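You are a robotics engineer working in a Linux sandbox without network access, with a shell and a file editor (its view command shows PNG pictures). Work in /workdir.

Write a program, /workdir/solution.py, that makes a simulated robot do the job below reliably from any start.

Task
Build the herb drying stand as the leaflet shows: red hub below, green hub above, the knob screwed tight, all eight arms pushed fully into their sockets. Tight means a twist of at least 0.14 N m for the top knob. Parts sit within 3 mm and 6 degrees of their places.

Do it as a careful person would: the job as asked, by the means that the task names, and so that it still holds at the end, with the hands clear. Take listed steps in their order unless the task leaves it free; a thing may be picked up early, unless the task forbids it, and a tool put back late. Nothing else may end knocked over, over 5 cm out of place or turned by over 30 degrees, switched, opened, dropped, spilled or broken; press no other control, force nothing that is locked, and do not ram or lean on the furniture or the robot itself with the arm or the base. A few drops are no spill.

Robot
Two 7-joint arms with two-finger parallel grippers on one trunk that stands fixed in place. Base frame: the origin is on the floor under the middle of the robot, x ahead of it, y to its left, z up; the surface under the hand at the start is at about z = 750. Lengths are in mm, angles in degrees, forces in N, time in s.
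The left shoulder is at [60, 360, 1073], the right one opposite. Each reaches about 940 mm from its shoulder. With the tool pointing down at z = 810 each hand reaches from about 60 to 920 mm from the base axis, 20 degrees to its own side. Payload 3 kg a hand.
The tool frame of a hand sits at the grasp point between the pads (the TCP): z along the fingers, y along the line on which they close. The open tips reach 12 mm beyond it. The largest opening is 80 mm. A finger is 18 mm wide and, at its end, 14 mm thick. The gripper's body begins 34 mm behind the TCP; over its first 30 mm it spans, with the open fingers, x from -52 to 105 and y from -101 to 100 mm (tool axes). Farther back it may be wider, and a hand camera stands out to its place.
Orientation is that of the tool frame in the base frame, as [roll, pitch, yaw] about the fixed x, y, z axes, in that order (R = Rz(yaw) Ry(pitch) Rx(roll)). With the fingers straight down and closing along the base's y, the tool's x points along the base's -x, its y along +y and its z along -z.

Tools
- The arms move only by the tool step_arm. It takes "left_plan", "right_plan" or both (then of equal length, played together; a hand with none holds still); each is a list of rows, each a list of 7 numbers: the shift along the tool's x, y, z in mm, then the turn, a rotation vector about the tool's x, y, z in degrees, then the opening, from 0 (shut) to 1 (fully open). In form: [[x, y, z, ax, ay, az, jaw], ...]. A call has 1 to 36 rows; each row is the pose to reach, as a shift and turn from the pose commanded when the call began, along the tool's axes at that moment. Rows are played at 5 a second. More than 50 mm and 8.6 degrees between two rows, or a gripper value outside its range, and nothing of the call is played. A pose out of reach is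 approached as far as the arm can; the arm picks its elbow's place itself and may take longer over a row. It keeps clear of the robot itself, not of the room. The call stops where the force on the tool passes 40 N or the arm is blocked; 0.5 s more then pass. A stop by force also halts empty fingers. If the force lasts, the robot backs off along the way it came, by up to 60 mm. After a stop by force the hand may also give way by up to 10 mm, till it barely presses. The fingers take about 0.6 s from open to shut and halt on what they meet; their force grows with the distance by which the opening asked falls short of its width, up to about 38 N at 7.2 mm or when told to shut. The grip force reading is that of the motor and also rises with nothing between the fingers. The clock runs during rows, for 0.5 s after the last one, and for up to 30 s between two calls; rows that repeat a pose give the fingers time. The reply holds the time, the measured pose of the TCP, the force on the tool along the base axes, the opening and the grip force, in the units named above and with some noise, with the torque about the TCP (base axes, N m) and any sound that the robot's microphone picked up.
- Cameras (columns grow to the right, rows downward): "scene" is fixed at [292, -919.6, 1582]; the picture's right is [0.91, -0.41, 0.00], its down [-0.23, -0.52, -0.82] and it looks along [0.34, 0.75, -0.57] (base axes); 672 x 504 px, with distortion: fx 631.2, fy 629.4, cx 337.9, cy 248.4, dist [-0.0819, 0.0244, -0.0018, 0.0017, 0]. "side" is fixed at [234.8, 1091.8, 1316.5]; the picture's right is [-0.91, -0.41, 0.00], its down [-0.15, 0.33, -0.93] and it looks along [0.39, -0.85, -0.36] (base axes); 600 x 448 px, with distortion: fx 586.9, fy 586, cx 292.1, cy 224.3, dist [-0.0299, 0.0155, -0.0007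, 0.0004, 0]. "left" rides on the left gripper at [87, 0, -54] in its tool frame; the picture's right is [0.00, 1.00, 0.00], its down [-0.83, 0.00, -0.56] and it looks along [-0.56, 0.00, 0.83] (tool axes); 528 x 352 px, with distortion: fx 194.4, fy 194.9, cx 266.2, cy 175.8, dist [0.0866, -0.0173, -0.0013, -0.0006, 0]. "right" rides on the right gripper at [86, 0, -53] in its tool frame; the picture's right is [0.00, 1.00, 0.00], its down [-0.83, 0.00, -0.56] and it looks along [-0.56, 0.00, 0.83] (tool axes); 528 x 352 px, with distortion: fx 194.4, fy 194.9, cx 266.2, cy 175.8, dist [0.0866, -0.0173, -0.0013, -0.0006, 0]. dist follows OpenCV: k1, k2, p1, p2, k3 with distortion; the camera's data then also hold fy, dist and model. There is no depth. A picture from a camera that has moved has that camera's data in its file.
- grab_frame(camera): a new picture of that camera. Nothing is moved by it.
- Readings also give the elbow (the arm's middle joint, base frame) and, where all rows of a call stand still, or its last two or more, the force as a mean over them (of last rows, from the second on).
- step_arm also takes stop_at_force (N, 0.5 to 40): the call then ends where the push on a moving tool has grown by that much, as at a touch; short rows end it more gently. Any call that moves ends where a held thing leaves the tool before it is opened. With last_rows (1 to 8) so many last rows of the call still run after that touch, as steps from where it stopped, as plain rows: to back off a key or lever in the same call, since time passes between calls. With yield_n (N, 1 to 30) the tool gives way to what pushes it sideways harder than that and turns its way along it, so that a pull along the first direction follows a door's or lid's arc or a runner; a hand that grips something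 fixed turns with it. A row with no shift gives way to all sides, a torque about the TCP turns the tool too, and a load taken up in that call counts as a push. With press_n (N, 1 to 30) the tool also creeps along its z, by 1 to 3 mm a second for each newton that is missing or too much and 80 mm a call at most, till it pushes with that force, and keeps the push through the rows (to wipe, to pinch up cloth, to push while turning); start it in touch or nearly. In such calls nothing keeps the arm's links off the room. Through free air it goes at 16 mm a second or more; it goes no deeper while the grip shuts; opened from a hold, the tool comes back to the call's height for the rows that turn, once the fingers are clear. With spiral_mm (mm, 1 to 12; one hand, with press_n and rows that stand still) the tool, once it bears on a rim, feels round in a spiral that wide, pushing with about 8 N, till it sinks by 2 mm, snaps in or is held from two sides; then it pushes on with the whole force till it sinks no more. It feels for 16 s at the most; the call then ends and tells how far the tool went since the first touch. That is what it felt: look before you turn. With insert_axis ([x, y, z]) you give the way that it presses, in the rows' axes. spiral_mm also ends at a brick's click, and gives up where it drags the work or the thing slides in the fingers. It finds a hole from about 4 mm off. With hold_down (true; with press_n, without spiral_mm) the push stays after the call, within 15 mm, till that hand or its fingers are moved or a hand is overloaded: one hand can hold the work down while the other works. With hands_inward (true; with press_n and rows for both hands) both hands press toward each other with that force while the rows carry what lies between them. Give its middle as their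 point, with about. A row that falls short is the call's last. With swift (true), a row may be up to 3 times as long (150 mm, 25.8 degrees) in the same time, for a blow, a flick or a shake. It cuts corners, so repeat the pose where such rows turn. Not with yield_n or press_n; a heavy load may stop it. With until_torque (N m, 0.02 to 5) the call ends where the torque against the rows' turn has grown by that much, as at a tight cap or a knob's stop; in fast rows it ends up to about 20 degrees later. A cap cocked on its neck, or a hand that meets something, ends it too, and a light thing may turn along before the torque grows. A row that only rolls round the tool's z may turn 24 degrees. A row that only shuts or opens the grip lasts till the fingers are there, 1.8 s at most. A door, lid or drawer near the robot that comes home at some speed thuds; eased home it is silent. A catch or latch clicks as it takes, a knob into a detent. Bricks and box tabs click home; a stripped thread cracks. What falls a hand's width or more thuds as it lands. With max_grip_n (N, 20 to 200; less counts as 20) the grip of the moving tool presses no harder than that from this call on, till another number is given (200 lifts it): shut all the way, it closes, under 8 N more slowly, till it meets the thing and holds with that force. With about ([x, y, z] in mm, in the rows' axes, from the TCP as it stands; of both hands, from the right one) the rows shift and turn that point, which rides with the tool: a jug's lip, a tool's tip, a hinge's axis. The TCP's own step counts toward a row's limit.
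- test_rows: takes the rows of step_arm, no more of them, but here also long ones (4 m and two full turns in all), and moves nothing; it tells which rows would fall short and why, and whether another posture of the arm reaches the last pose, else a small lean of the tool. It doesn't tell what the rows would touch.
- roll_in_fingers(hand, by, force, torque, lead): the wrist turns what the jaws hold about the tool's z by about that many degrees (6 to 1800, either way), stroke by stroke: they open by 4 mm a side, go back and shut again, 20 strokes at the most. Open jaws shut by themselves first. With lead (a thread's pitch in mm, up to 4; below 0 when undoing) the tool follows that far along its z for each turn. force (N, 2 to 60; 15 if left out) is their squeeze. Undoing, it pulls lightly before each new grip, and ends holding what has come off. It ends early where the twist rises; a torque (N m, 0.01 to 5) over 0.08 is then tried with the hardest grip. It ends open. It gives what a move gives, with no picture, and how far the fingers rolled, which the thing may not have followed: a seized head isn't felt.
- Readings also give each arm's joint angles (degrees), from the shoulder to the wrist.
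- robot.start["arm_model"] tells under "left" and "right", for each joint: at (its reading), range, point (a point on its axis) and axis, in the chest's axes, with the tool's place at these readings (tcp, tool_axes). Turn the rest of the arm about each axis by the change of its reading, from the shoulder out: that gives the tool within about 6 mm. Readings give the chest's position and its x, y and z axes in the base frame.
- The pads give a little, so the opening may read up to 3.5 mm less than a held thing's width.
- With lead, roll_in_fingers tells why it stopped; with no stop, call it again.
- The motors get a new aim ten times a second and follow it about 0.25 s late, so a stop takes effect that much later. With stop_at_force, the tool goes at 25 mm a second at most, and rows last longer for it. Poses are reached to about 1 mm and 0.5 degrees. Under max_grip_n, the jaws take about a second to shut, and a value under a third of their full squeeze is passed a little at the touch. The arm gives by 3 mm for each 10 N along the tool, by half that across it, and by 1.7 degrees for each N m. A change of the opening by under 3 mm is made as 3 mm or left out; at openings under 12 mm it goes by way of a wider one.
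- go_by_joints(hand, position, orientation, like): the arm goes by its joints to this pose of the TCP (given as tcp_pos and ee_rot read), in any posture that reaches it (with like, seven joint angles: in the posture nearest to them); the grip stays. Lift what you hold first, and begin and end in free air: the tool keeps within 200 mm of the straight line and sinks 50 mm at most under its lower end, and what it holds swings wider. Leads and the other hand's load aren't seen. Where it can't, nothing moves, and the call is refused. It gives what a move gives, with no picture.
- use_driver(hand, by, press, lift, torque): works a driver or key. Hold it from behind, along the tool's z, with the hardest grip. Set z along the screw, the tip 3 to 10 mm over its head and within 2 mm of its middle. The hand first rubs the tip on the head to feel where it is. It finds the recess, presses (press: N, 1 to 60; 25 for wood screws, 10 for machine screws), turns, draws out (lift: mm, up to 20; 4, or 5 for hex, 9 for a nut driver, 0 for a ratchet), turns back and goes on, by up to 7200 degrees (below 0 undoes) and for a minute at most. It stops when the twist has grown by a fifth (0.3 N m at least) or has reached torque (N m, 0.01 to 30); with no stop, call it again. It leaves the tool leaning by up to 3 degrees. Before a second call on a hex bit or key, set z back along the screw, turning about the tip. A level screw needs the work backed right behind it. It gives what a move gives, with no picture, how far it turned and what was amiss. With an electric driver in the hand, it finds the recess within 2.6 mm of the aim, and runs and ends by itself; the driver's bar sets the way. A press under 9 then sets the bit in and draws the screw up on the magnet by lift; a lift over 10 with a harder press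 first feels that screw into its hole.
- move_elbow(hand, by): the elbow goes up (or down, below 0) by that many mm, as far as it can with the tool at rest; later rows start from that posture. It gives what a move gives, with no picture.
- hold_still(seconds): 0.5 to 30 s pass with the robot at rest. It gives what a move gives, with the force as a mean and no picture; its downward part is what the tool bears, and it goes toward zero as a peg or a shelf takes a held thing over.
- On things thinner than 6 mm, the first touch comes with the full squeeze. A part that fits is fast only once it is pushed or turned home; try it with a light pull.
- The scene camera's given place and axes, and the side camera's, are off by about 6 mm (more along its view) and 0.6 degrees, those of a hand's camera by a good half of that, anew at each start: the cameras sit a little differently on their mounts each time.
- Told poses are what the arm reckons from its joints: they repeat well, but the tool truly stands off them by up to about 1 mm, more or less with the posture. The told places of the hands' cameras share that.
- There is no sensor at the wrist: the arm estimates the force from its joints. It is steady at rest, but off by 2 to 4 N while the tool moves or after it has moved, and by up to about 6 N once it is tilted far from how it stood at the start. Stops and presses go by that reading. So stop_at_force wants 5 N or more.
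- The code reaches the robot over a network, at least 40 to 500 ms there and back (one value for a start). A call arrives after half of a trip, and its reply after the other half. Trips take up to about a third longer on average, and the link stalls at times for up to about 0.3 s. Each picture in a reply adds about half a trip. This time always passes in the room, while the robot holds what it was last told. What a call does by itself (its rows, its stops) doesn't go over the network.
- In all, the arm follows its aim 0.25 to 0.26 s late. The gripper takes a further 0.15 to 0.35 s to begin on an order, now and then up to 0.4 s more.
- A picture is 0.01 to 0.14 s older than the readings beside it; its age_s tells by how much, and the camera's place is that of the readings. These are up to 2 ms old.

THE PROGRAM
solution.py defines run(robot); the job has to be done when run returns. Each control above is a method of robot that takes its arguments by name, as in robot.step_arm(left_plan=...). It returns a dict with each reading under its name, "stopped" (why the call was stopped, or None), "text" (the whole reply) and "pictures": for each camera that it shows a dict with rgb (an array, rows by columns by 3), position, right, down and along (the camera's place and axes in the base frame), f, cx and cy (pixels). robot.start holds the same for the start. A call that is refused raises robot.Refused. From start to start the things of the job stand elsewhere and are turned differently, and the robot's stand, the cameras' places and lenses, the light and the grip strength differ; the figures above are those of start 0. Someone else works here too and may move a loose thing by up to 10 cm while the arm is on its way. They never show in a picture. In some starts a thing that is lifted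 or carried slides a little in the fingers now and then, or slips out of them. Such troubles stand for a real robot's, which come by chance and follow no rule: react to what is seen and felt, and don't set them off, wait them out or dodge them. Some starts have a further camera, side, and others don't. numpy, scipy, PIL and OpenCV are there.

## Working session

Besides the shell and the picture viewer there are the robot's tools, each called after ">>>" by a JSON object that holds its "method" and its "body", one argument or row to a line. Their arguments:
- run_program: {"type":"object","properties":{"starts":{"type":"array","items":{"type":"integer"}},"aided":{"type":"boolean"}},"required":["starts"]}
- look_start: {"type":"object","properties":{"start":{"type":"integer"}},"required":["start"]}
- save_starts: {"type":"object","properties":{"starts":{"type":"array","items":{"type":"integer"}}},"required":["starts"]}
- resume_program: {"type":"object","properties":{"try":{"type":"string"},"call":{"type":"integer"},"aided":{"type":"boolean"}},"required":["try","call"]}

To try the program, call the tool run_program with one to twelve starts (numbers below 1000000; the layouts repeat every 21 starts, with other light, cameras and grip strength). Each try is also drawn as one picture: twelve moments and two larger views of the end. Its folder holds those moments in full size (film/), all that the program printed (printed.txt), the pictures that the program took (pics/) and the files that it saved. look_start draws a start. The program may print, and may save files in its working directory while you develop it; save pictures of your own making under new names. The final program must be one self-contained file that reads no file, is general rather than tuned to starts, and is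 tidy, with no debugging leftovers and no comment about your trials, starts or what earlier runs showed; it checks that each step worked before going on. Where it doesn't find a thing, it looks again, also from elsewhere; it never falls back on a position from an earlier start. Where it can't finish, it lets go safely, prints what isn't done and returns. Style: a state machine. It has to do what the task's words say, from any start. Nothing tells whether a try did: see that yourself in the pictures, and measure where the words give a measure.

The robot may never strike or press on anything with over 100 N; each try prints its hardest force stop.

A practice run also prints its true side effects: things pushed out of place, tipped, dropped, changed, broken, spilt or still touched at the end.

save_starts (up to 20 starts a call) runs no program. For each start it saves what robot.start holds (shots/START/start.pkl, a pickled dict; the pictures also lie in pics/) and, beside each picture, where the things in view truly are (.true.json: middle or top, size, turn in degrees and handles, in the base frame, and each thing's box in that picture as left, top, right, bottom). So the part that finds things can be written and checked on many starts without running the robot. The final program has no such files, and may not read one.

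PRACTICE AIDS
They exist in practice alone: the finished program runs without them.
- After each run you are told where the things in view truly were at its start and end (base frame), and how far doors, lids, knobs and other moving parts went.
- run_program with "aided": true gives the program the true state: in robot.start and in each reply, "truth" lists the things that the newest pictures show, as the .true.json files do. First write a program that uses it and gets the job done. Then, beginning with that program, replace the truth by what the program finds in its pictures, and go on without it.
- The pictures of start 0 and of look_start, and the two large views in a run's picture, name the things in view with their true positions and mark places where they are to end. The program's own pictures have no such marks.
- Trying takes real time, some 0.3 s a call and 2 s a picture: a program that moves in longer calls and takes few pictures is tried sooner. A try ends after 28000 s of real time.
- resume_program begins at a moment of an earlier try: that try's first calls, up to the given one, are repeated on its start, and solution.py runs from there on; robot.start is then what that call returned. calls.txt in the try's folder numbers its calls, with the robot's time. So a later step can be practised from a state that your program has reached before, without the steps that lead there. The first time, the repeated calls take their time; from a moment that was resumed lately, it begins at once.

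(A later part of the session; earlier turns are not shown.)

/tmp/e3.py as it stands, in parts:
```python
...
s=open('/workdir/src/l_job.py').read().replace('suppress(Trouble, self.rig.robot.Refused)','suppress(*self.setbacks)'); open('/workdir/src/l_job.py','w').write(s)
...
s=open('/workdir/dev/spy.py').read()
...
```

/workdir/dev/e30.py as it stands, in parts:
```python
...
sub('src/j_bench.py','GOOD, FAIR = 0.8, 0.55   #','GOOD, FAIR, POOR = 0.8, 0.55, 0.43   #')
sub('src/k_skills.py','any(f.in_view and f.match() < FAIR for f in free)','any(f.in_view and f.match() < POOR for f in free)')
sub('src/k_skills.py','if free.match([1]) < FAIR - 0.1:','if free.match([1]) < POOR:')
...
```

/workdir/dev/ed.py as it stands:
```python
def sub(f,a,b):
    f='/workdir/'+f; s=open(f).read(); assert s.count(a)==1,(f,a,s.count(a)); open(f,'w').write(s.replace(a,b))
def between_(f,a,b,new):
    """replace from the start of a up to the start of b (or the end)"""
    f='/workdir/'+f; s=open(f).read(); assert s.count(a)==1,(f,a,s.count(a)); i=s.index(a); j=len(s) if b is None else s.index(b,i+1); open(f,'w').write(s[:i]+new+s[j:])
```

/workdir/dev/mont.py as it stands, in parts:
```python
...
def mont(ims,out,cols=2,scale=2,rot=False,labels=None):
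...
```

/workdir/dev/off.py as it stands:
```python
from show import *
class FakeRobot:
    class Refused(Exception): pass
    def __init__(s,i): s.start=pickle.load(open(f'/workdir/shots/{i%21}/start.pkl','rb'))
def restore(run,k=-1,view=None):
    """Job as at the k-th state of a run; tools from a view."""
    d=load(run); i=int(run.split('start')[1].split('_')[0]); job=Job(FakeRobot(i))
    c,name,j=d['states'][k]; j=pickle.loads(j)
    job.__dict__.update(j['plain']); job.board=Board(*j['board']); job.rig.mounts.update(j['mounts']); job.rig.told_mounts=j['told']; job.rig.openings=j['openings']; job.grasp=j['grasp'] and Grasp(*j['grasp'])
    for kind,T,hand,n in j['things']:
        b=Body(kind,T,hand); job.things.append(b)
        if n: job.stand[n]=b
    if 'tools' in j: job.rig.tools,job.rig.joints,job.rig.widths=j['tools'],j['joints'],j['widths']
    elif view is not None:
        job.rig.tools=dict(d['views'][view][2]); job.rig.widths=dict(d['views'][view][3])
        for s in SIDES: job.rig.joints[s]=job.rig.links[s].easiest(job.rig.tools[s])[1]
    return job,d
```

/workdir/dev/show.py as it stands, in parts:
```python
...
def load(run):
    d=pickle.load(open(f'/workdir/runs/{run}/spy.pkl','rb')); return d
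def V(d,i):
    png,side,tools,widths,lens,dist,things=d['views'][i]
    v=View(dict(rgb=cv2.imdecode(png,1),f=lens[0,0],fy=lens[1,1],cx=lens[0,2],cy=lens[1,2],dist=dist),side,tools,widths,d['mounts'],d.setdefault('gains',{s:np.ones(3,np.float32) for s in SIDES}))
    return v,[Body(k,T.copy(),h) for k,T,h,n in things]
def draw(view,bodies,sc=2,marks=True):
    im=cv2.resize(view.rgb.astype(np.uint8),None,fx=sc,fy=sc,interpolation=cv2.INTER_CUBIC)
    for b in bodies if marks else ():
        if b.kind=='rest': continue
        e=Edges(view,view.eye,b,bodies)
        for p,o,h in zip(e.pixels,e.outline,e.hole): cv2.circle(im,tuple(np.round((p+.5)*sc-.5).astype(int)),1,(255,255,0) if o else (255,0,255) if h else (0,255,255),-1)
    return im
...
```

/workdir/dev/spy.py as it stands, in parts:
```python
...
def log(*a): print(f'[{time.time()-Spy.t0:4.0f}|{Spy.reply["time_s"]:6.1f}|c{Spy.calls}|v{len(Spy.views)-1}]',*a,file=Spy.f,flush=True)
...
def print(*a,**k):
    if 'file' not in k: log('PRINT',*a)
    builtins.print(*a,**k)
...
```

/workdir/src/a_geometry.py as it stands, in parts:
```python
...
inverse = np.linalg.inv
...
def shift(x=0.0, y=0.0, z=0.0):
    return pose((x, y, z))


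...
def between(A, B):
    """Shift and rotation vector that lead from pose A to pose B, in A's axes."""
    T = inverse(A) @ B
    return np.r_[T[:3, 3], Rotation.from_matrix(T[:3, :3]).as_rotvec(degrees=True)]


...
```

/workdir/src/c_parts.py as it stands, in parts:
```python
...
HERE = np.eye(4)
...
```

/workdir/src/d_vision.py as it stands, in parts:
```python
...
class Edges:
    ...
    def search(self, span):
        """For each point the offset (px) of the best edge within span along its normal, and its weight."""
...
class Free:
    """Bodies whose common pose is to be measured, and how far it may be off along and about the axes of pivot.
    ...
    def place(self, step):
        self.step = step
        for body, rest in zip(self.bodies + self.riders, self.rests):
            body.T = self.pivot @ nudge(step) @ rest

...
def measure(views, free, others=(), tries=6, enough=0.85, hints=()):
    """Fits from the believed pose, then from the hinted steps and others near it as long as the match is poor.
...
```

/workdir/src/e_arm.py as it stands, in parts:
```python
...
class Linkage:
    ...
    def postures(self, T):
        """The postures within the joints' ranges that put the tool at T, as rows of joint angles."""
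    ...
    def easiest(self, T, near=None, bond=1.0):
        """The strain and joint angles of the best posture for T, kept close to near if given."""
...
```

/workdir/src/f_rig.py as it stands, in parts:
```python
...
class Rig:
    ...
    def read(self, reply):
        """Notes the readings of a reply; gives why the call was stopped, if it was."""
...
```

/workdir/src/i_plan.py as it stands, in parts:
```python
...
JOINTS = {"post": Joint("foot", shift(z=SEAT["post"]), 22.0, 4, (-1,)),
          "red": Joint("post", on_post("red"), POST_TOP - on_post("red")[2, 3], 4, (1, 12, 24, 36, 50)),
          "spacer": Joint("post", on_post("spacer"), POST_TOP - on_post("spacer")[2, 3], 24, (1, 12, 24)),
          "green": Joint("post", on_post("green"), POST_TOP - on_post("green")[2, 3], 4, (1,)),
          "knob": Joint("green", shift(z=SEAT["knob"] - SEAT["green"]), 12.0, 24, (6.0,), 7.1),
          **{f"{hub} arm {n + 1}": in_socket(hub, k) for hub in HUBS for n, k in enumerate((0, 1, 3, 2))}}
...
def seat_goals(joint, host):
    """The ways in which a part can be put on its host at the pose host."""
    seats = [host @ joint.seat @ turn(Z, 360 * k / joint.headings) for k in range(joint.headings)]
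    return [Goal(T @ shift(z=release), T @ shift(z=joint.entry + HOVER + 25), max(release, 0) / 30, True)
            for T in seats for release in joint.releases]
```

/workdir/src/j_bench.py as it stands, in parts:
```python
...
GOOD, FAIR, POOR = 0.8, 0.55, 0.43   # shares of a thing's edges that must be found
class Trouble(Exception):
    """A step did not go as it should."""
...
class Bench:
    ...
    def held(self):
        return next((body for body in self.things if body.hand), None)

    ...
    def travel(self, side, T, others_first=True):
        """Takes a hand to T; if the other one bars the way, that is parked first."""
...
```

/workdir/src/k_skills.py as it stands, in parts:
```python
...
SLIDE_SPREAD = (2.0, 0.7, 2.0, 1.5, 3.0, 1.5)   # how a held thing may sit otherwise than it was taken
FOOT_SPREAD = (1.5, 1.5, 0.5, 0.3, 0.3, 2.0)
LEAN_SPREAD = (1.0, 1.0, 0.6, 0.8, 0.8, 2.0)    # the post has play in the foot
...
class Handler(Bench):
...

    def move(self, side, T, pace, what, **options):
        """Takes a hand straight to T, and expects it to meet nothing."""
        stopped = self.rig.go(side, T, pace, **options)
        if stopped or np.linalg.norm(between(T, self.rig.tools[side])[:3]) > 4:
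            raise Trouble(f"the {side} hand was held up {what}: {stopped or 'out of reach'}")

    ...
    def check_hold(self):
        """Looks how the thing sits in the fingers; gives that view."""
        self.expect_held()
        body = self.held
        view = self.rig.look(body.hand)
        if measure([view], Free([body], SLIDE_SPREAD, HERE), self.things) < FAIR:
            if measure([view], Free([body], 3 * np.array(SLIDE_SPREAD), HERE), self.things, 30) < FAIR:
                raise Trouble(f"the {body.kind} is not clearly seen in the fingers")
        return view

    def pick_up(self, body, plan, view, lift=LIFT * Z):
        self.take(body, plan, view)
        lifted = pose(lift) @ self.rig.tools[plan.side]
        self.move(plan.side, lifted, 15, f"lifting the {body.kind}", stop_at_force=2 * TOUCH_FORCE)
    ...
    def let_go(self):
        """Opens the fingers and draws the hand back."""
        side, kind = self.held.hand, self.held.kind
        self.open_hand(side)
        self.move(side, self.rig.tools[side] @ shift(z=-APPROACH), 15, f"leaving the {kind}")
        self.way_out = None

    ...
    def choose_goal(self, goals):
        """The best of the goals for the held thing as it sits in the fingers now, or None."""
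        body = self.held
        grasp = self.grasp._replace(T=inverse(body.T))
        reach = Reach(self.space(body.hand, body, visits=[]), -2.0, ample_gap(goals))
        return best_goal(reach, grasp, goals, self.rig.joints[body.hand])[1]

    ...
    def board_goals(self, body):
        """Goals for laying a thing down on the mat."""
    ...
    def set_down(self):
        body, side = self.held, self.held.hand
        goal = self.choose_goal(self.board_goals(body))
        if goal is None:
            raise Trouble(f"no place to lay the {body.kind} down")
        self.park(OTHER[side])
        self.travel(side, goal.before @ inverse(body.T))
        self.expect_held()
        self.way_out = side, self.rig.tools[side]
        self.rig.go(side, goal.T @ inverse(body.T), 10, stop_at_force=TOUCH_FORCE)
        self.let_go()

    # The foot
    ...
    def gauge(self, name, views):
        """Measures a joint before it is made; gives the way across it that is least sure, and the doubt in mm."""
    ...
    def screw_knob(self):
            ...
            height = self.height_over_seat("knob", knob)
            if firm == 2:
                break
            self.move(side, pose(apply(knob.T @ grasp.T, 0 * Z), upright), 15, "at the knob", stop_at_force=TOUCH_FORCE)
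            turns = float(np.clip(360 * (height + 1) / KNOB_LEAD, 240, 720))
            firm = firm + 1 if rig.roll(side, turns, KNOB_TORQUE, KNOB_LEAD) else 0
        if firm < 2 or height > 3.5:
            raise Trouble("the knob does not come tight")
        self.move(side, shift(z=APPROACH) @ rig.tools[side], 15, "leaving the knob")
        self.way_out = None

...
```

```bash
cd /workdir && ctx(){ L=$(grep -n "$2" runs/037_start$1/log.txt | head -1 | cut -d: -f1); sed -n "$((L-$3)),$((L+$4))p" runs/037_start$1/log.txt | cut -c1-330; echo; }; ctx 214 "held up leaving" 26 24; ctx 215 "held up leaving" 24 16; ctx 215 "no longer where" 8 30; grep -c BUG runs/037_start*/log.txt
```

```text
[2832|1325.6|c547|v201]   fit [201] green [0.7] [14] [-0.05  0.07  0.01 -0.24 -0.03 -0.62] arm [0.81] [82] [-0.37 -0.05  1.02  0.02  0.79 -0.  ]
[2832|1325.6|c547|v201]   gauge doubt 2.036
[2835|1327.8|c549|v202]   measure green [202] 0.85 [51] [ 0.    0.07 -0.45  0.2  -0.27  1.22]
[2835|1327.8|c549|v202]   fit [202] green [0.84] [51] [ 0.04  0.23 -0.64  0.15 -0.43  1.93] arm [0.85] [81] [ 0.19  0.09 -0.78 -0.02 -0.45 -0.05]
[2835|1327.8|c549|v202]   gauge doubt 1.61
[2850|1327.8|c549|v202]   vantage left n6 far258 rise40 head74 lean23 14.8s
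[2869|1337.2|c553|v203]   measure green [202, 203] 0.73 [ 52 160] [-0.55 -0.18 -0.4   0.12  0.54 -0.74]
[2870|1337.2|c553|v203]   fit [202, 203] green [0.82, 0.68] [ 51 159] [-0.44 -0.14 -0.71  0.13  0.41 -1.15] arm [0.79, 0.91] [74 71] [ 0.87 -0.06 -1.65 -0.02 -4.14  0.22]
[2870|1337.2|c553|v203]   gauge doubt 0.354
[2881|1337.2|c553|v203]   vantage left n6 far221 rise36 head68 lean29 11.2s
[2911|1345.0|c555|v204]   measure green [202, 203, 204] 0.74 [ 51 160 142] [-0.84 -0.11 -0.18 -0.1   0.4   0.08]
[2912|1345.0|c555|v204]   fit [202, 203, 204] green [0.78, 0.68, 0.76] [ 51 160 142] [-0.82 -0.09 -0.35 -0.08  0.3  -0.02] arm [0.78, 0.92, 0.88] [76 72 79] [ 0.27 -0.02 -0.01  0.01 -0.32 -0.01]
[2912|1345.0|c555|v204]   gauge doubt 0.259
[2943|1352.3|c558|v206]   measure green [203, 205, 206] 0.76 [161 140  80] [-0.66 -0.24  0.13 -0.17  0.3   0.38]
[2944|1352.3|c558|v206]   fit [203, 205, 206] green [0.67, 0.73, 0.83] [161 140  80] [-0.7  -0.17 -0.02 -0.15  0.28  0.37] arm [0.94, 0.97, 0.75] [73 82 76] [ 0.72  0.36 -0.15  0.12 -0.22 -0.61]
[2944|1352.3|c558|v206]   gauge doubt 0.233
[2952|1360.4|c561|v208]   fit [207, 208] green [0.78, 0.78] [139  60] [-0.22 -0.3   0.18 -0.09  0.19 -0.07] arm [0.96, 0.72] [74 58] [-1.24 -0.11 -0.24  0.01  0.03  0.03]
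[2952|1360.4|c561|v208]   height 13.8 told 12.4 F [0.0, -1.1, -1.0]
[2958|1363.6|c564|v210]   fit [209, 210] green [0.78, 0.88] [142  70] [-0.36 -0.2   0.77 -0.23  0.34 -0.06] arm [0.97, 0.79] [62 47] [-1.42 -0.37 -0.37 -0.12  0.2   0.57]
[2958|1363.6|c564|v210]   height 1.0 told -1.1 F [-1.3, -1.4, 2.5]
[2963|1365.7|c567|v212]   measure green [211, 212] 0.81 [140  71] [-0.2   0.15  0.44 -0.64  0.73  0.2 ]
[2963|1365.7|c567|v212]   fit [211, 212] green [0.77, 0.89] [139  71] [-0.16  0.06  0.77 -0.68  0.69  0.27] arm [0.9, 0.72] [62 46] [-1.26 -0.28 -0.34 -0.09  0.19  0.44]
[2963|1365.7|c567|v212]   height 0.9 told -3.1 F [-0.6, -2.2, 3.7]
[2969|1367.8|c570|v214]   measure green [213, 214] 0.81 [136  70] [-0.09  0.01  0.42 -1.01  1.05 -0.08]
[2970|1367.8|c570|v214]   fit [213, 214] green [0.76, 0.85] [134  70] [-0.04 -0.08  0.72 -1.06  1.   -0.02] arm [0.9, 0.79] [64 47] [-1.54 -0.33 -0.33 -0.22  0.78  0.82]
[2970|1367.8|c570|v214]   height 1.2 told -4.5 F [-0.3, -3.4, 6.9]
[2973|1372.1|c572|v214] PRINT put_in: the right hand was held up leaving the arm: out of reach
[2973|1372.1|c572|v214] == recover green arm 3
[2992|1380.0|c576|v214]   vantage right n6 far216 rise57 head137 lean7 14.7s
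[3008|1387.5|c580|v215]   measure foot [215] 0.61 [1022] [-0.24  0.51 -0.12 -0.03  0.   -1.14]
[3016|1387.5|c580|v215]   measure post [215] 0.69 [893] [ 0.9  -0.38 -0.16 -0.22 -0.46 -0.37]
[3016|1387.5|c580|v215]   measure foot [215] 0.95 [118] [ 0.07 -0.39 -0.05 -0.02  0.01 -0.  ]
[3036|1387.5|c580|v215]   vantage right n6 far209 rise52 head-94 lean17 19.6s
[3061|1399.6|c582|v216]   measure foot [215, 216] 0.72 [1029  986] [ 0.27 -1.74  0.39 -0.64 -0.1  -0.18]
[3068|1399.6|c582|v216]   measure post [215, 216] 0.69 [902 854] [ 0.7   0.21 -0.06  0.12 -0.3   0.02]
[3068|1399.6|c582|v216]   measure foot [215, 216] 0.95 [126 131] [-0.02 -0.23 -0.18  0.17 -0.23  0.  ]
[3078|1399.6|c582|v216]   vantage right n6 far239 rise61 head-4 lean16 9.4s
[3110|1410.5|c584|v217]   measure foot [215, 216, 217] 0.72 [1027  986  919] [ 0.59 -0.35  0.45  0.05 -0.12 -0.23]
[3117|1410.5|c584|v217]   measure post [215, 216, 217] 0.69 [902 852 802] [ 0.42 -0.22 -0.28  0.03 -0.18 -0.09]
[3118|1410.5|c584|v217]   measure foot [215, 216, 217] 0.97 [127 130 111] [ 0.2   0.26 -0.27  0.2  -0.08 -0.  ]
[3122|1410.5|c584|v217]   in joint green arm 2 0.97 -1.1
[3131|1410.5|c584|v217]   in joint green arm 1 0.77 0.2
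[3136|1410.5|c584|v217]   in joint red arm 4 0.91 -0.4
[3141|1410.5|c584|v217]   in joint red arm 3 0.94 -1.9
[3149|1410.5|c584|v217]   in joint red arm 2 0.84 -0.1
[3158|1410.5|c584|v217]   in joint red arm 1 0.86 -1.1
[3168|1410.5|c584|v217]   in joint green arm 3 0.93 -0.5
[3180|1410.5|c584|v217]   vantage right n6 far127 rise73 head10 lean1 12.1s
[3191|1436.8|c587|v218]   measure green [218] 0.76 [156] [ 0.06  0.26 -0.15 -0.    0.36  2.03]
[3194|1436.8|c587|v218]   in joint green arm 3 1.0 -0.3
[3194|1436.8|c587|v218] == fetch green arm 4

[ 572| 219.7|c70|v19]   measure post [19] 0.98 [267] [  1.55   1.01   0.09 -18.72   0.03   1.35]
[ 573| 219.7|c70|v19]   located post [850.04 101.32 782.08] [ 0. -1. -0.]
[ 575| 219.7|c70|v19]   plan post [850.04 101.32 782.08] left c5.1 w21.6 lean85 z88 tilt17/86 gc0.0
[ 582| 231.7|c74|v20]   measure post [19, 20] 0.98 [266 209] [ 0.58  0.19 -0.15 -0.06  0.09 -0.35]
[ 585| 237.7|c77|v20]   took 21.4 32.9
[ 587| 240.5|c79|v21]   measure post [21] 0.99 [133] [-0.68  0.14 -0.28 -0.41  0.4   0.08]
[ 587| 240.5|c79|v21] == put_in post
[ 596| 251.0|c85|v22]   measure post [22] 0.93 [131] [-0.16  0.01 -0.06  0.21 -0.3  -0.01]
[ 596| 251.0|c85|v22]   fit [22] foot [0.0] [0] [0. 0. 0. 0. 0. 0.] post [0.93] [131] [-0.01 -0.   -0.    0.   -0.    0.  ]
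[ 596| 251.0|c85|v22]   gauge doubt 1.629
[ 599| 253.5|c87|v23]   fit [23] foot [0.0] [0] [0. 0. 0. 0. 0. 0.] post [0.9] [131] [ 0.08 -0.03 -0.12 -0.1  -0.05  0.04]
[ 599| 253.5|c87|v23]   gauge doubt 1.623
[ 605| 253.5|c87|v23]   vantage right n6 far244 rise42 head-100 lean38 6.7s
[ 612| 261.3|c90|v24]   fit [23, 24] foot [0.0, 0.95] [  0 121] [-1.35  0.32 -0.28  0.08  0.22  0.65] post [0.89, 0.96] [133 280] [ 0.28  0.03  0.33  0.19  0.19 -0.07]
[ 612| 261.3|c90|v24]   gauge doubt 0.43
[ 620| 261.3|c90|v24]   vantage right n6 far260 rise36 head-35 lean20 8.5s
[ 628| 268.8|c93|v25]   fit [23, 24, 25] foot [0.0, 0.93, 0.96] [  0 121 177] [-0.05 -0.48  0.23 -0.04  0.62  0.3 ] post [0.91, 0.97, 0.95] [133 281 116] [-0.29 -0.15  0.06 -0.03  0.01  0.07]
[ 628| 268.8|c93|v25]   gauge doubt 0.206
[ 633| 271.4|c96|v27]   fit [24, 26, 27] foot [0.93, 0.95, 0.0] [121 171   0] [ 0.   -0.04  0.1   0.01  0.3   0.1 ] post [0.97, 0.97, 0.9] [281 118 133] [-0.   -0.    0.01 -0.01 -0.01 -0.02]
[ 633| 271.4|c96|v27]   gauge doubt 0.205
[ 638| 275.1|c99|v29]   fit [28, 29] foot [0.0, 0.93] [  0 144] [-0.99  0.76  0.7  -0.11  0.16 -0.  ] post [0.9, 0.91] [133 103] [-1.37  0.24  0.51 -0.1   0.09 -0.03]
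[ 638| 275.1|c99|v29]   height 17.2 told 19.3 F [-2.9, 2.7, 5.9]
[ 645| 279.7|c102|v31]   fit [30, 31] foot [0.0, 0.93] [  0 144] [ 0.24 -0.14  0.22 -0.14  0.06 -0.  ] post [0.88, 0.99] [132 100] [-0.19  0.1  -0.03  0.07  0.02 -0.05]
[ 645| 279.7|c102|v31]   height -0.5 told -0.1 F [-5.0, 3.2, 8.7]
[ 647| 284.9|c104|v31] PRINT put_in: the left hand was held up leaving the post: out of reach
[ 647| 284.9|c104|v31] == recover post
[ 663| 296.1|c109|v31]   vantage right n6 far206 rise68 head81 lean18 11.8s
[ 670| 304.8|c113|v32]   measure foot [32] 1.00 [149] [ 1.06 -0.06  0.24 -0.5  -0.47 -0.01]
[ 670| 304.8|c113|v32]   measure foot [32] 1.00 [148] [ 0.05 -0.08  0.2  -0.12 -0.22 -0.  ]
[ 685| 304.8|c113|v32]   vantage right n6 far190 rise55 head-122 lean16 15.0s
[ 697| 318.9|c118|v33]   measure foot [32, 33] 0.99 [149 158] [-0.23  0.41  0.48  0.61  0.1  -0.03]
[ 697| 318.9|c118|v33]   measure foot [32, 33] 0.99 [149 158] [ 0.01  0.02  0.56  0.61 -0.22 -0.04]
[ 710| 318.9|c118|v33]   vantage right n6 far215 rise38 head161 lean41 12.9s
[ 719| 330.1|c122|v34]   measure foot [32, 33, 34] 0.94 [149 158 135] [ 0.35 -0.48  0.44 -0.12 -0.14 -0.03]
[ 720| 330.1|c122|v34]   measure foot [32, 33, 34] 0.95 [149 158 135] [ 0.01 -0.04  0.69  0.27 -0.36 -0.05]
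[ 721| 330.1|c122|v34]   in joint post 0.93 -0.0
[ 725| 330.1|c122|v34]   vantage right n6 far156 rise43 head143 lean41 4.6s
[ 728| 334.5|c124|v35]   measure foot [35] 0.55 [135] [-0.29 -0.31  0.02 -0.18 -0.05 -0.01]
[ 729| 334.5|c124|v35]   in joint post 0.93 -0.7
[ 729| 334.5|c124|v35] == fetch red
[ 735| 334.5|c124|v35]   vantage right n6 far120 rise75 head96 lean3 6.0s

[1068| 546.8|c237|v79]   measure green [78, 79] 0.86 [229 259] [ 0.14  0.02  0.99 -0.    0.14  0.31]
[1068| 546.8|c237|v79] PRINT green: in place
[1068| 546.8|c237|v79] == fetch knob
[1085| 556.9|c239|v79]   vantage right n6 far115 rise80 head-128 lean2 14.1s
[1092| 568.7|c244|v80]   measure knob [80] 0.91 [70] [ 0.8   2.06 -0.04  0.01 -0.02 -0.  ]
[1092| 568.7|c244|v80]   located knob [ 679.01 -286.46  775.95] [-0. -0.  1.]
[1105| 568.7|c244|v80]   plan knob [ 679.01 -286.46  775.95] right c0.3 w27.9 lean0 z18 tilt0/0 gc0.2
[1114| 581.0|c248|v81]   measure knob [80, 81] 0.36 [ 73 112] [-0.01 -0.02 -0.33  0.26 -0.35 -0.  ]
[1114| 581.0|c248|v81] PRINT fetch: the knob is no longer where it was
[1114| 581.0|c248|v81] == recover knob
[1124| 581.0|c248|v81]   vantage right n6 far212 rise60 head163 lean23 10.2s
[1131| 591.6|c252|v82]   measure foot [82] 0.92 [653] [ 0.34 -0.68  0.01 -0.01  0.13 -0.13]
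[1131| 591.6|c252|v82]   measure post [82] 0.88 [494] [ 0.24 -0.05 -0.02 -0.01 -0.11  0.01]
[1132| 591.6|c252|v82]   measure foot [82] 1.00 [157] [ 0.02 -0.04 -0.02 -0.15 -0.35 -0.01]
[1140| 591.6|c252|v82]   vantage right n6 far193 rise56 head-69 lean62 8.2s
[1148| 602.1|c256|v83]   measure foot [82, 83] 0.92 [649 647] [-0.64  1.46  0.    0.18  0.    0.08]
[1149| 602.1|c256|v83]   measure post [82, 83] 0.90 [500 498] [-0.11  0.43 -0.08  0.14  0.02  0.1 ]
[1150| 602.1|c256|v83]   measure foot [82, 83] 0.99 [158 149] [ 0.16 -0.16  0.22  0.27  0.2  -0.01]
[1152| 602.1|c256|v83]   vantage right n6 far203 rise43 head74 lean36 2.1s
[1160| 615.0|c260|v84]   measure foot [82, 83, 84] 0.92 [661 646 659] [ 0.14 -0.21  0.26  0.05 -0.09  0.1 ]
[1161| 615.0|c260|v84]   measure post [82, 83, 84] 0.91 [502 498 493] [ 0.08 -0.16 -0.04 -0.02 -0.03  0.03]
[1161| 615.0|c260|v84]   measure foot [82, 83, 84] 0.99 [157 149 165] [ 0.14 -0.    0.29 -0.33  0.17 -0.01]
[1162| 615.0|c260|v84]   in joint green 0.87 1.3
[1166| 615.0|c260|v84]   in joint knob 0.19 4.8
[1166| 615.0|c260|v84] == fetch knob
[1169| 615.0|c260|v84]   vantage right n6 far121 rise72 head62 lean23 3.7s
[1176| 629.2|c264|v85]   measure knob [85] 0.00 [83] [0. 0. 0. 0. 0. 0.]
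[1187| 637.7|c265|v85]   vantage left n6 far261 rise84 head54 lean29 1.0s
[1196| 642.9|c268|v86] stock [('foot', 751, -152, 769), ('red', 751, -152, 905), ('green', 751, -152, 961), ('spacer', 751, -152, 933), ('arm', 680, -397, 774), ('arm', 631, -397, 773), ('arm', 631, 95, 773), ('arm', 770, -397, 773), ('arm', 723, -397, 773), ('arm', 770, 96, 773), ('arm', 677, 96, 773), ('arm', 723, 99, 773), ('
[1198| 642.9|c268|v86]   vantage left n6 far119 rise67 head-5 lean13 1.7s
[1201| 651.6|c270|v87]   measure knob [87] 0.27 [114] [ 0.75  2.46  0.04 -0.    0.03 -0.56]
[1207| 651.6|c270|v87]   vantage left n6 far272 rise84 head23 lean24 1.4s
[1215| 658.8|c272|v88] stock [('foot', 751, -152, 769), ('red', 751, -152, 905), ('green', 751, -152, 961), ('spacer', 751, -152, 933), ('arm', 680, -397, 774), ('arm', 631, -397, 773), ('arm', 631, 95, 773), ('arm', 770, -397, 773), ('arm', 723, -397, 773), ('arm', 770, 96, 773), ('arm', 677, 96, 773), ('arm', 723, 99, 773), ('
[1220| 667.9|c274|v88]   vantage right n6 far313 rise88 head-126 lean15 3.0s
[1231| 675.6|c277|v89] stock [('foot', 751, -152, 769), ('red', 751, -152, 905), ('green', 751, -152, 961), ('spacer', 751, -152, 933), ('arm', 680, -397, 774), ('arm', 631, -397, 773), ('arm', 631, 95, 773), ('arm', 770, -397, 773), ('arm', 723, -397, 773), ('arm', 770, 96, 773), ('arm', 677, 96, 773), ('arm', 723, 99, 773), ('
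[1232| 675.6|c277|v89]   vantage right n6 far296 rise87 head19 lean33 1.6s
[1240| 684.5|c280|v90] stock [('foot', 751, -152, 769), ('red', 751, -152, 905), ('green', 751, -152, 961), ('spacer', 751, -152, 933), ('arm', 680, -397, 774), ('arm', 631, -397, 773), ('arm', 631, 95, 773), ('arm', 770, -397, 773), ('arm', 723, -397, 773), ('arm', 770, 96, 773), ('arm', 677, 96, 773), ('arm', 723, 99, 773), ('
[1243| 684.5|c280|v90]   vantage right n6 far121 rise73 head-144 lean9 3.4s
[1248| 697.1|c283|v91]   measure knob [91] 0.92 [83] [ 0.07  0.26 -0.11  0.06 -0.16 -0.  ]

runs/037_start210/log.txt:0
runs/037_start211/log.txt:0
runs/037_start214/log.txt:0
runs/037_start215/log.txt:0
runs/037_start216/log.txt:0
runs/037_start218/log.txt:0
runs/037_start220/log.txt:0
runs/037_start221/log.txt:0
runs/037_start222/log.txt:0
runs/037_start223/log.txt:0
runs/037_start229/log.txt:0
runs/037_start26/log.txt:0
```

```bash
cd /workdir && cat > /tmp/t.py <<'E'
import sys; sys.path.insert(0,'/workdir/dev')
from off import *
for run,call,v,side in (('037_start214',572,214,'right'),('037_start215',104,31,'left')):
    d=load(run); k=[i for i,s in enumerate(d['states']) if s[0]==call][0]
    job,_=restore(run,k)
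    A=d['views'][v][2][side]; B=job.rig.tools[side]
    print(run,between(A,B),job.rig.joints[side],A[:3,3],A[:3,2])
    L=job.rig.links[side]
    for z in (0,15,30,45): print(z,L.easiest(A@shift(z=-z),job.rig.joints[side],4),len(L.postures(A@shift(z=-z))))
d=load('037_start210')
mont([draw(*V(d,i)) for i in (157,158,162)]+[draw(*V(d,158),marks=False)],'/tmp/a.png',2,.7,labels=(157,158,162,158))
E
OMP_NUM_THREADS=1 python3 /tmp/t.py
```

```text
037_start214 [  2.44  -1.7  -40.96   0.4   -0.18  -0.1 ] [15.4 26.   1.5 99.8 19.5 28.8 57.2] [ 785.9 -126.4  980.6] [ 0.38  0.3  -0.87]
0 (np.float64(0.10600098648304833), array([15.71, 32.18,  1.92, 95.41, 20.5 , 26.64, 56.5 ])) 89
15 (np.float64(0.06507333672446766), array([15.5 , 29.98,  1.85, 96.93, 20.43, 27.36, 56.5 ])) 90
30 (np.float64(0.04174109673424701), array([15.33, 27.83,  1.71, 98.33, 20.38, 28.16, 56.5 ])) 91
45 (np.float64(0.03472152536404591), array([15.22, 25.72,  1.5 , 99.62, 20.34, 29.05, 56.5 ])) 94
037_start215 [ -4.02  -0.59 -45.45   0.     0.01   0.08] [  55.5   61.9  -13.3   73.4 -108.4   52.1  -37.7] [ 751.2 -153.5  853.7] [ 0.99  0.05 -0.1 ]
0 (np.float64(1.0886679389082397), array([  51.71,   68.9 ,  -14.65,   60.85, -105.63,   47.52,  -42.5 ])) 45
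15 (np.float64(0.8227949795928081), array([  51.76,   65.91,  -12.03,   65.58, -108.38,   50.01,  -41.  ])) 50
30 (np.float64(0.7472608696122153), array([  53.09,   63.53,  -11.85,   69.71, -108.98,   51.41,  -39.5 ])) 53
45 (np.float64(0.7409434689636342), array([  55.35,   61.57,  -13.15,   73.38, -108.38,   52.07,  -38.  ])) 55
```

View /tmp/a.png

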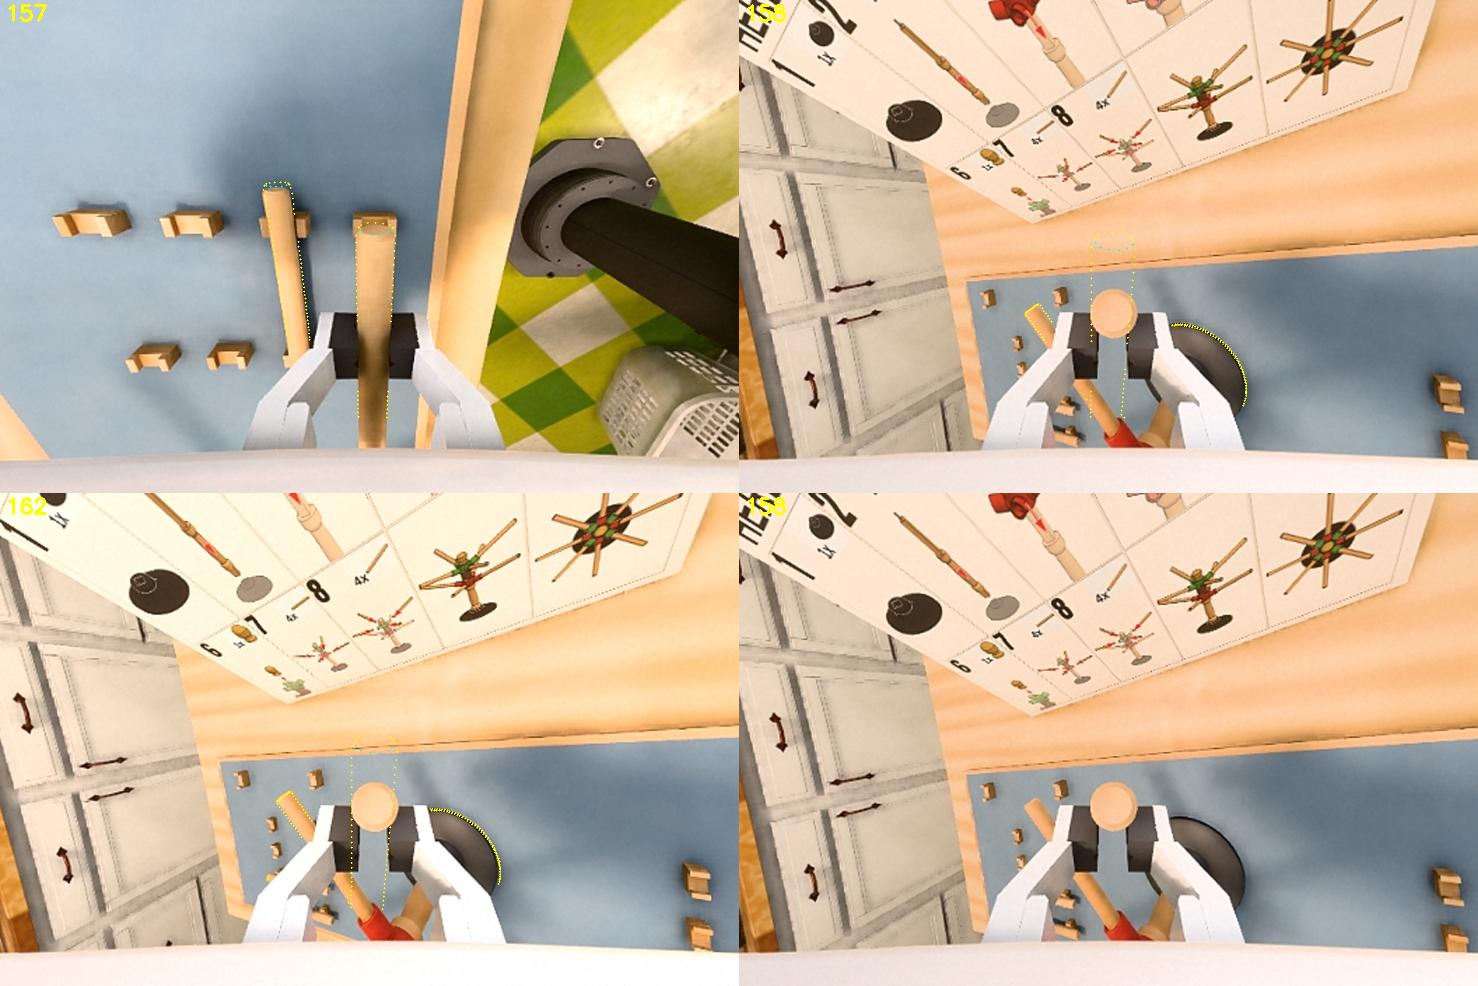

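```bash
cd /workdir && python3 - <<'E'
import glob,re,numpy as np
rows=[]
for f in sorted(glob.glob('runs/03[027]_start*/log.txt')):
    L=open(f).read().split('\n')
    for i,l in enumerate(L):
        if '== put_in' in l and i+1<len(L):
            for m2 in L[i+1:i+4]:
                m=re.search(r'measure (\w+) \[(\d+)\] ([\d.]+) \[(\d+)\] \[(.*)\]',m2)
                if m:
                    s=np.array(m.group(5).split(),float); rows.append((f.split('/')[1],m.group(1),int(m.group(2)),float(m.group(3)),s)); break
print(len(rows))
for r in rows:
    if r[3]<0.72 or np.abs(r[4][:3]).max()>2.2 or np.abs(r[4][3:]).max()>3: print(*r)
E
grep -h "left the tool\|slipped\|heard" runs/03[027]_start*/log.txt | cut -c1-140; sed -n '/c477|v165. == recover/,/green arm 1: in place/p' runs/037_start210/log.txt | grep -v "measure foot\|measure post\|vantage\|in joint red" | cut -c1-200 | head -30
```

```text
430
030_start28 green 63 0.98 [ 0.36  0.02  0.63 -0.01 -4.5  -0.06]
030_start31 arm 190 0.56 [-0.62  0.11  0.39 -0.    1.01 -0.02]
030_start32 arm 144 0.9 [ 0.48 -0.05 -0.62 -0.09 -3.23  0.29]
030_start33 arm 129 0.91 [ 0.07 -0.12  1.31  0.05 -4.38 -0.14]
030_start33 arm 189 0.79 [-0.45 -0.36  2.93 -0.16  3.47  0.67]
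030_start34 post 19 0.78 [ 0.34  0.04  0.71  6.27 -1.9  -0.35]
032_start15 green 85 0.79 [-0.02 -0.36  2.14 -4.6   0.32  0.17]
032_start15 arm 149 0.81 [-0.    0.11  0.81  0.02 -5.23 -0.28]
032_start23 arm 157 0.92 [-2.45  0.    0.47  0.01 -1.75 -0.04]
032_start24 arm 189 0.86 [-0.56 -0.27  1.4  -0.18  3.17  0.63]
032_start30 arm 127 0.85 [ 0.16  0.12 -0.26  0.05 -6.31 -0.53]
032_start35 post 19 0.85 [-0.26  0.04  0.14  4.24 -2.72 -0.14]
032_start38 arm 190 0.71 [-0.79 -0.28  2.67 -0.14  3.9   0.58]
032_start41 arm 127 0.93 [-0.32 -0.11  0.85 -0.04 -3.48  0.18]
032_start41 arm 146 0.88 [ 0.05  0.05  1.2   0.06 -4.17 -0.42]
032_start41 arm 175 0.85 [-1.21  0.31  4.39 -0.11 -5.35  0.38]
032_start41 arm 205 0.8 [-1.33 -0.3   2.72 -0.11  3.13  0.48]
037_start210 arm 158 0.15 [ 0.06  0.14 -0.59 -0.03  0.53  0.02]
037_start210 arm 162 0.26 [-0.26  0.1  -0.39  0.02  0.85  0.18]
037_start211 arm 136 0.82 [-2.32 -0.09  0.95  0.09 -5.92 -0.39]
037_start211 arm 165 0.9 [-1.38  0.25  3.39 -0.03 -1.35 -0.02]
037_start214 arm 127 0.93 [-0.31 -0.13  1.4  -0.05 -3.7   0.23]
037_start214 arm 201 0.8 [-1.9  -0.37  2.39 -0.14  3.72  0.59]
037_start215 arm 128 0.91 [ 0.01 -0.1   0.17 -0.16 -3.01  0.52]
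037_start215 arm 143 0.88 [-2.4  -0.25  1.05  0.22 -5.23 -0.88]
037_start215 arm 173 0.91 [-2.05  0.38  2.56 -0.2  -1.87  0.3 ]
037_start220 arm 158 0.94 [-3.87  0.37  3.18 -0.07 -2.5   0.11]
037_start221 arm 192 0.7 [ 0.11  0.01 -0.07 -0.04 -1.52  0.1 ]
037_start26 post 22 0.71 [-4.07 -0.12  1.17 -0.42 -1.02  0.11]
[1067| 561.4|c283|v94]   STOP step_arm stopped in row 4 (right hand): the held thing left the tool; the commanded pose is now the measured o
[1067| 563.4|c283|v94] PRINT fetch: the right hand was held up lifting the green: stopped in row 4 (right hand): the held thing left the too
[1095| 533.2|c260|v84]   STOP step_arm stopped in row 3 (right hand): the held thing left the tool; the commanded pose is now the measured o
[1095| 535.1|c260|v84] PRINT fetch: the right hand was held up lifting the knob: stopped in row 3 (right hand): the held thing left the tool
[2151|1198.0|c506|v174]   STOP go_by_joints stopped (left hand): the held thing left the tool; the commanded pose is now the measured one [a
[2151|1198.0|c506|v174]   TEXT go_by_joints ['heard: thud, thud']
[2151|1200.3|c506|v174] PRINT put_in: the left arm did not get through: stopped (left hand): the held thing left the tool; the commanded pos
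[2896|1276.5|c491|v175]   STOP step_arm stopped in row 4 (left hand): the held thing left the tool; the commanded pose is now the measured o
[2896|1279.0|c491|v175] PRINT fetch: the left hand was held up lifting the arm: stopped in row 4 (left hand): the held thing left the tool; 
[1444| 823.0|c274|v94]   STOP step_arm stopped in row 4 (right hand): the held thing left the tool; the commanded pose is now the measured o
[1444| 826.0|c274|v94] PRINT fetch: the right hand was held up lifting the arm: stopped in row 4 (right hand): the held thing left the tool;
[ 577| 213.6|c65|v18]   STOP go_by_joints stopped (right hand): the held thing left the tool; the commanded pose is now the measured one [ar
[ 577| 213.6|c65|v18]   TEXT go_by_joints ['heard: thud']
[ 577| 215.3|c65|v18] PRINT gather: the right arm did not get through: stopped (right hand): the held thing left the tool; the commanded pos
[2501|1210.8|c477|v165] == recover green arm 1
[2640|1242.3|c488|v168]   in joint green arm 1 0.33 -1.2
[2640|1242.3|c488|v168] == fetch green arm 1
[2674|1242.3|c488|v168]   plan arm [ 733.35 -327.35  781.36] right c5.2 w11.1 lean100 z84 tilt18/39 gc0.0
[2706|1242.3|c488|v168]   plan arm [ 677.01 -197.22  772.75] right c5.5 w11.1 lean100 z84 tilt10/39 gc0.0
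[2751|1242.3|c488|v168]   plan arm [677.92 295.34 772.73] left c8.5 w11.1 lean110 z84 tilt20/38 gc0.0
[2801|1242.3|c488|v168]   plan arm [631.71 295.22 772.75] left c8.6 w11.1 lean110 z84 tilt20/38 gc0.0
[2827|1283.6|c493|v169]   measure arm [169] 0.90 [116] [ 2.12 -0.58 -9.87  0.01  0.05  2.02]
[2834|1283.6|c493|v169]   located arm [ 728.47 -327.86  765.02] [-0.85 -0.53  0.  ]
[2854|1283.6|c493|v169]   plan arm [ 728.47 -327.86  765.02] right c9.0 w11.1 lean90 z70 tilt0/33 gc0.0
[2860|1296.2|c497|v170]   measure arm [169, 170] 1.00 [116 113] [ 0.08 -0.02 -0.   -0.08 -0.16 -0.  ]
[2863|1301.7|c500|v170]   took 11.1 23.0
[2866|1305.2|c502|v171]   measure arm [171] 0.98 [72] [-0.8   0.26 -0.38 -0.15  0.91 -0.05]
[2866|1305.2|c502|v171] == put_in green arm 1
[2874|1312.0|c506|v172]   measure arm [172] 0.97 [72] [ 0.15  0.02 -0.61 -0.02  0.31 -0.04]
[2875|1312.0|c506|v172]   fit [172] green [0.0] [0] [0. 0. 0. 0. 0. 0.] arm [0.96] [72] [ 0.05  0.   -0.14 -0.   -0.02 -0.  ]
[2875|1312.0|c506|v172]   gauge doubt 3.486
[2878|1314.1|c508|v173]   fit [173] green [0.0] [0] [0. 0. 0. 0. 0. 0.] arm [0.96] [72] [ 0.07 -0.01  0.11  0.   -0.2   0.06]
[2878|1314.1|c508|v173]   gauge doubt 3.411
[2898|1323.1|c511|v174]   fit [173, 174] green [0.0, 0.97] [  0 163] [-0.44  0.15 -0.16 -0.1   0.22 -1.09] arm [0.93, 0.79] [70 98] [ 0.23  0.03  0.13 -0.02 -0.8   0.01]
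[2898|1323.1|c511|v174]   gauge doubt 0.704
[2924|1334.7|c514|v175]   fit [173, 174, 175] green [0.0, 0.97, 0.96] [  0 163 165] [-0.01 -0.06 -0.37 -0.   -0.08 -0.01] arm [0.83, 0.78, 0.99] [ 71  98 111] [ 0.29  0.04  0.12 -0.02  0.13 -0.08]
[2924|1334.7|c514|v175]   gauge doubt 0.254
[2931|1337.0|c517|v177]   fit [174, 176, 177] green [0.96, 0.96, 0.0] [164 156   0] [-0.03 -0.12 -0.07 -0.02  0.02  0.03] arm [0.79, 0.99, 0.86] [ 98 111  74] [ 0.06  0.1   0.08 -0.05  0.03 -0.01]
[2931|1337.0|c517|v177]   gauge doubt 0.249
[2937|1339.9|c520|v179]   fit [178, 179] green [0.92, 0.25] [144   6] [ 0.41  0.01 -0.04 -0.12 -0.17  0.24] arm [0.99, 0.87] [98 72] [ 0.14 -0.08 -0.13  0.05  0.29  0.15]
[2937|1339.9|c520|v179]   height 12.5 told 12.1 F [-1.0, -0.3, -3.9]
[2944|1343.3|c523|v181]   fit [180, 181] green [0.91, 0.88] [147  22] [ 0.45 -0.34  0.09 -0.18  0.2   0.38] arm [1.0, 0.99] [86 64] [-0.78  0.02 -0.1  -0.01  0.06  0.11]
[2944|1343.3|c523|v181]   height -1.5 told -1.6 F [0.1, -0.4, -3.2]
[2948|1347.1|c527|v183]   measure green [182, 183] 0.80 [167 140] [ 0.45 -0.11 -0.13  0.11 -0.17 -0.04]
```

```bash
cd /workdir && cat > /tmp/e4.py <<'E'
import sys; sys.path.insert(0,'/workdir/dev')
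from ed import *
sub('src/k_skills.py','''        if measure([view], Free([body], SLIDE_SPREAD, HERE), self.things) < FAIR:
            if measure([view], Free([body], 3 * np.array(SLIDE_SPREAD), HERE), self.things, 30) < FAIR:
                raise Trouble(f"the {body.kind} is not clearly seen in the fingers")
        return view
''','''        if measure([view], Free([body], SLIDE_SPREAD, HERE), self.things) < FAIR:
            free = Free([body], SLIP_SPREAD, HERE)
            pivots = [np.r_[0 * Y, degrees * Y] for degrees in sorted(range(-90, 91, 5), key=abs)]
            if measure([view], free, self.things, 30, hints=pivots) < FAIR:
                free.place(np.zeros(6))
                raise Trouble(f"the {body.kind} is not clearly seen in the fingers")
        return view
''')
sub('src/k_skills.py','''FOOT_SPREAD =''','''SLIP_SPREAD = (6.0, 1.5, 6.0, 4.0, 25.0, 4.0)   # and how, once it has slipped
FOOT_SPREAD =''')
sub('src/k_skills.py','''    def move(self, side, T, pace, what, **options):''','''    def move(self, side, T, pace, what, slack=4.0, **options):''')
sub('src/k_skills.py','''[:3]) > 4:
''','''[:3]) > slack:
''')
sub('src/k_skills.py','''f"leaving the {kind}")''','''f"leaving the {kind}", slack=12)''')
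sub('src/k_skills.py','''"leaving the knob")''','''"leaving the knob", slack=12)''')
sub('src/k_skills.py','''        self.travel(side, goal.before @ inverse(body.T))
        self.gauge(name, [self.check_hold()])
''','''        self.travel(side, goal.before @ inverse(body.T))
        planned = body.T
        self.gauge(name, [self.check_hold()])
        if np.abs(between(inverse(planned), inverse(body.T))).max() > 10:
            raise Trouble(f"the {name} has shifted in the fingers")
''')
E
python3 /tmp/e4.py; cat > /tmp/t.py <<'E'
import sys; sys.path.insert(0,'/workdir/dev')
from off import *
import time
run='037_start210'; d=load(run)
k=[i for i,s in enumerate(d['states']) if s[0]==438][0]
ims=[]
for i in (158,162):
    job,d=restore(run,k); v=V(d,i)[0]; job.rig.tools=v.tools; job.rig.look=lambda s:v
    T=job.held.T; t=time.time()
    try: job.check_hold()
    except Trouble as e: print(e)
    print(between(inverse(T),inverse(job.held.T)),between(HERE,job.held.T@inverse(T)),time.time()-t,measure([v],Free([job.held],SLIDE_SPREAD,HERE),job.things,1))
    ims.append(draw(v,job.things,3)[300:900,400:1200])
    name=job.next_part; joint=JOINTS[name]
    print(job.choose_goal(seat_goals(joint,job.stand[joint.host].T)) is not None, job.choose_goal(job.board_goals(job.held)))
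mont(ims,'/tmp/a.png',2,.8)
E
OMP_NUM_THREADS=1 python3 /tmp/t.py
```

```text
the arm is not clearly seen in the fingers
[-0.06 -0.14  0.59  0.03 -0.53 -0.02] [ 0.06  0.14 -0.59 -0.03  0.53  0.02] 2.839871406555176 0.12683706644388762
True Goal(T=array([[   0.  ,   -0.5 ,   -0.87,  789.9 ],
       [   0.  ,    0.87,   -0.5 , -294.58],
       [   1.  ,    0.  ,    0.  ,  775.  ],
       [   0.  ,    0.  ,    0.  ,    1.  ]]), before=array([[   0.  ,   -0.5 ,   -0.87,  789.9 ],
       [   0.  ,    0.87,   -0.5 , -294.58],
       [   1.  ,    0.  ,    0.  ,  815.  ],
       [   0.  ,    0.  ,    0.  ,    1.  ]]), cost=4.833333333333334, is_joint=False)
the arm is not clearly seen in the fingers
[-0.15 -0.14 -0.18 -0.03  0.17  0.37] [ 0.15  0.14  0.19  0.03 -0.17 -0.37] 2.611619710922241 0.1569540558455216
True Goal(T=array([[   0.  ,   -0.5 ,   -0.87,  789.9 ],
       [   0.  ,    0.87,   -0.5 , -294.58],
       [   1.  ,    0.  ,    0.  ,  775.  ],
       [   0.  ,    0.  ,    0.  ,    1.  ]]), before=array([[   0.  ,   -0.5 ,   -0.87,  789.9 ],
       [   0.  ,    0.87,   -0.5 , -294.58],
       [   1.  ,    0.  ,    0.  ,  815.  ],
       [   0.  ,    0.  ,    0.  ,    1.  ]]), cost=4.833333333333334, is_joint=False)
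```

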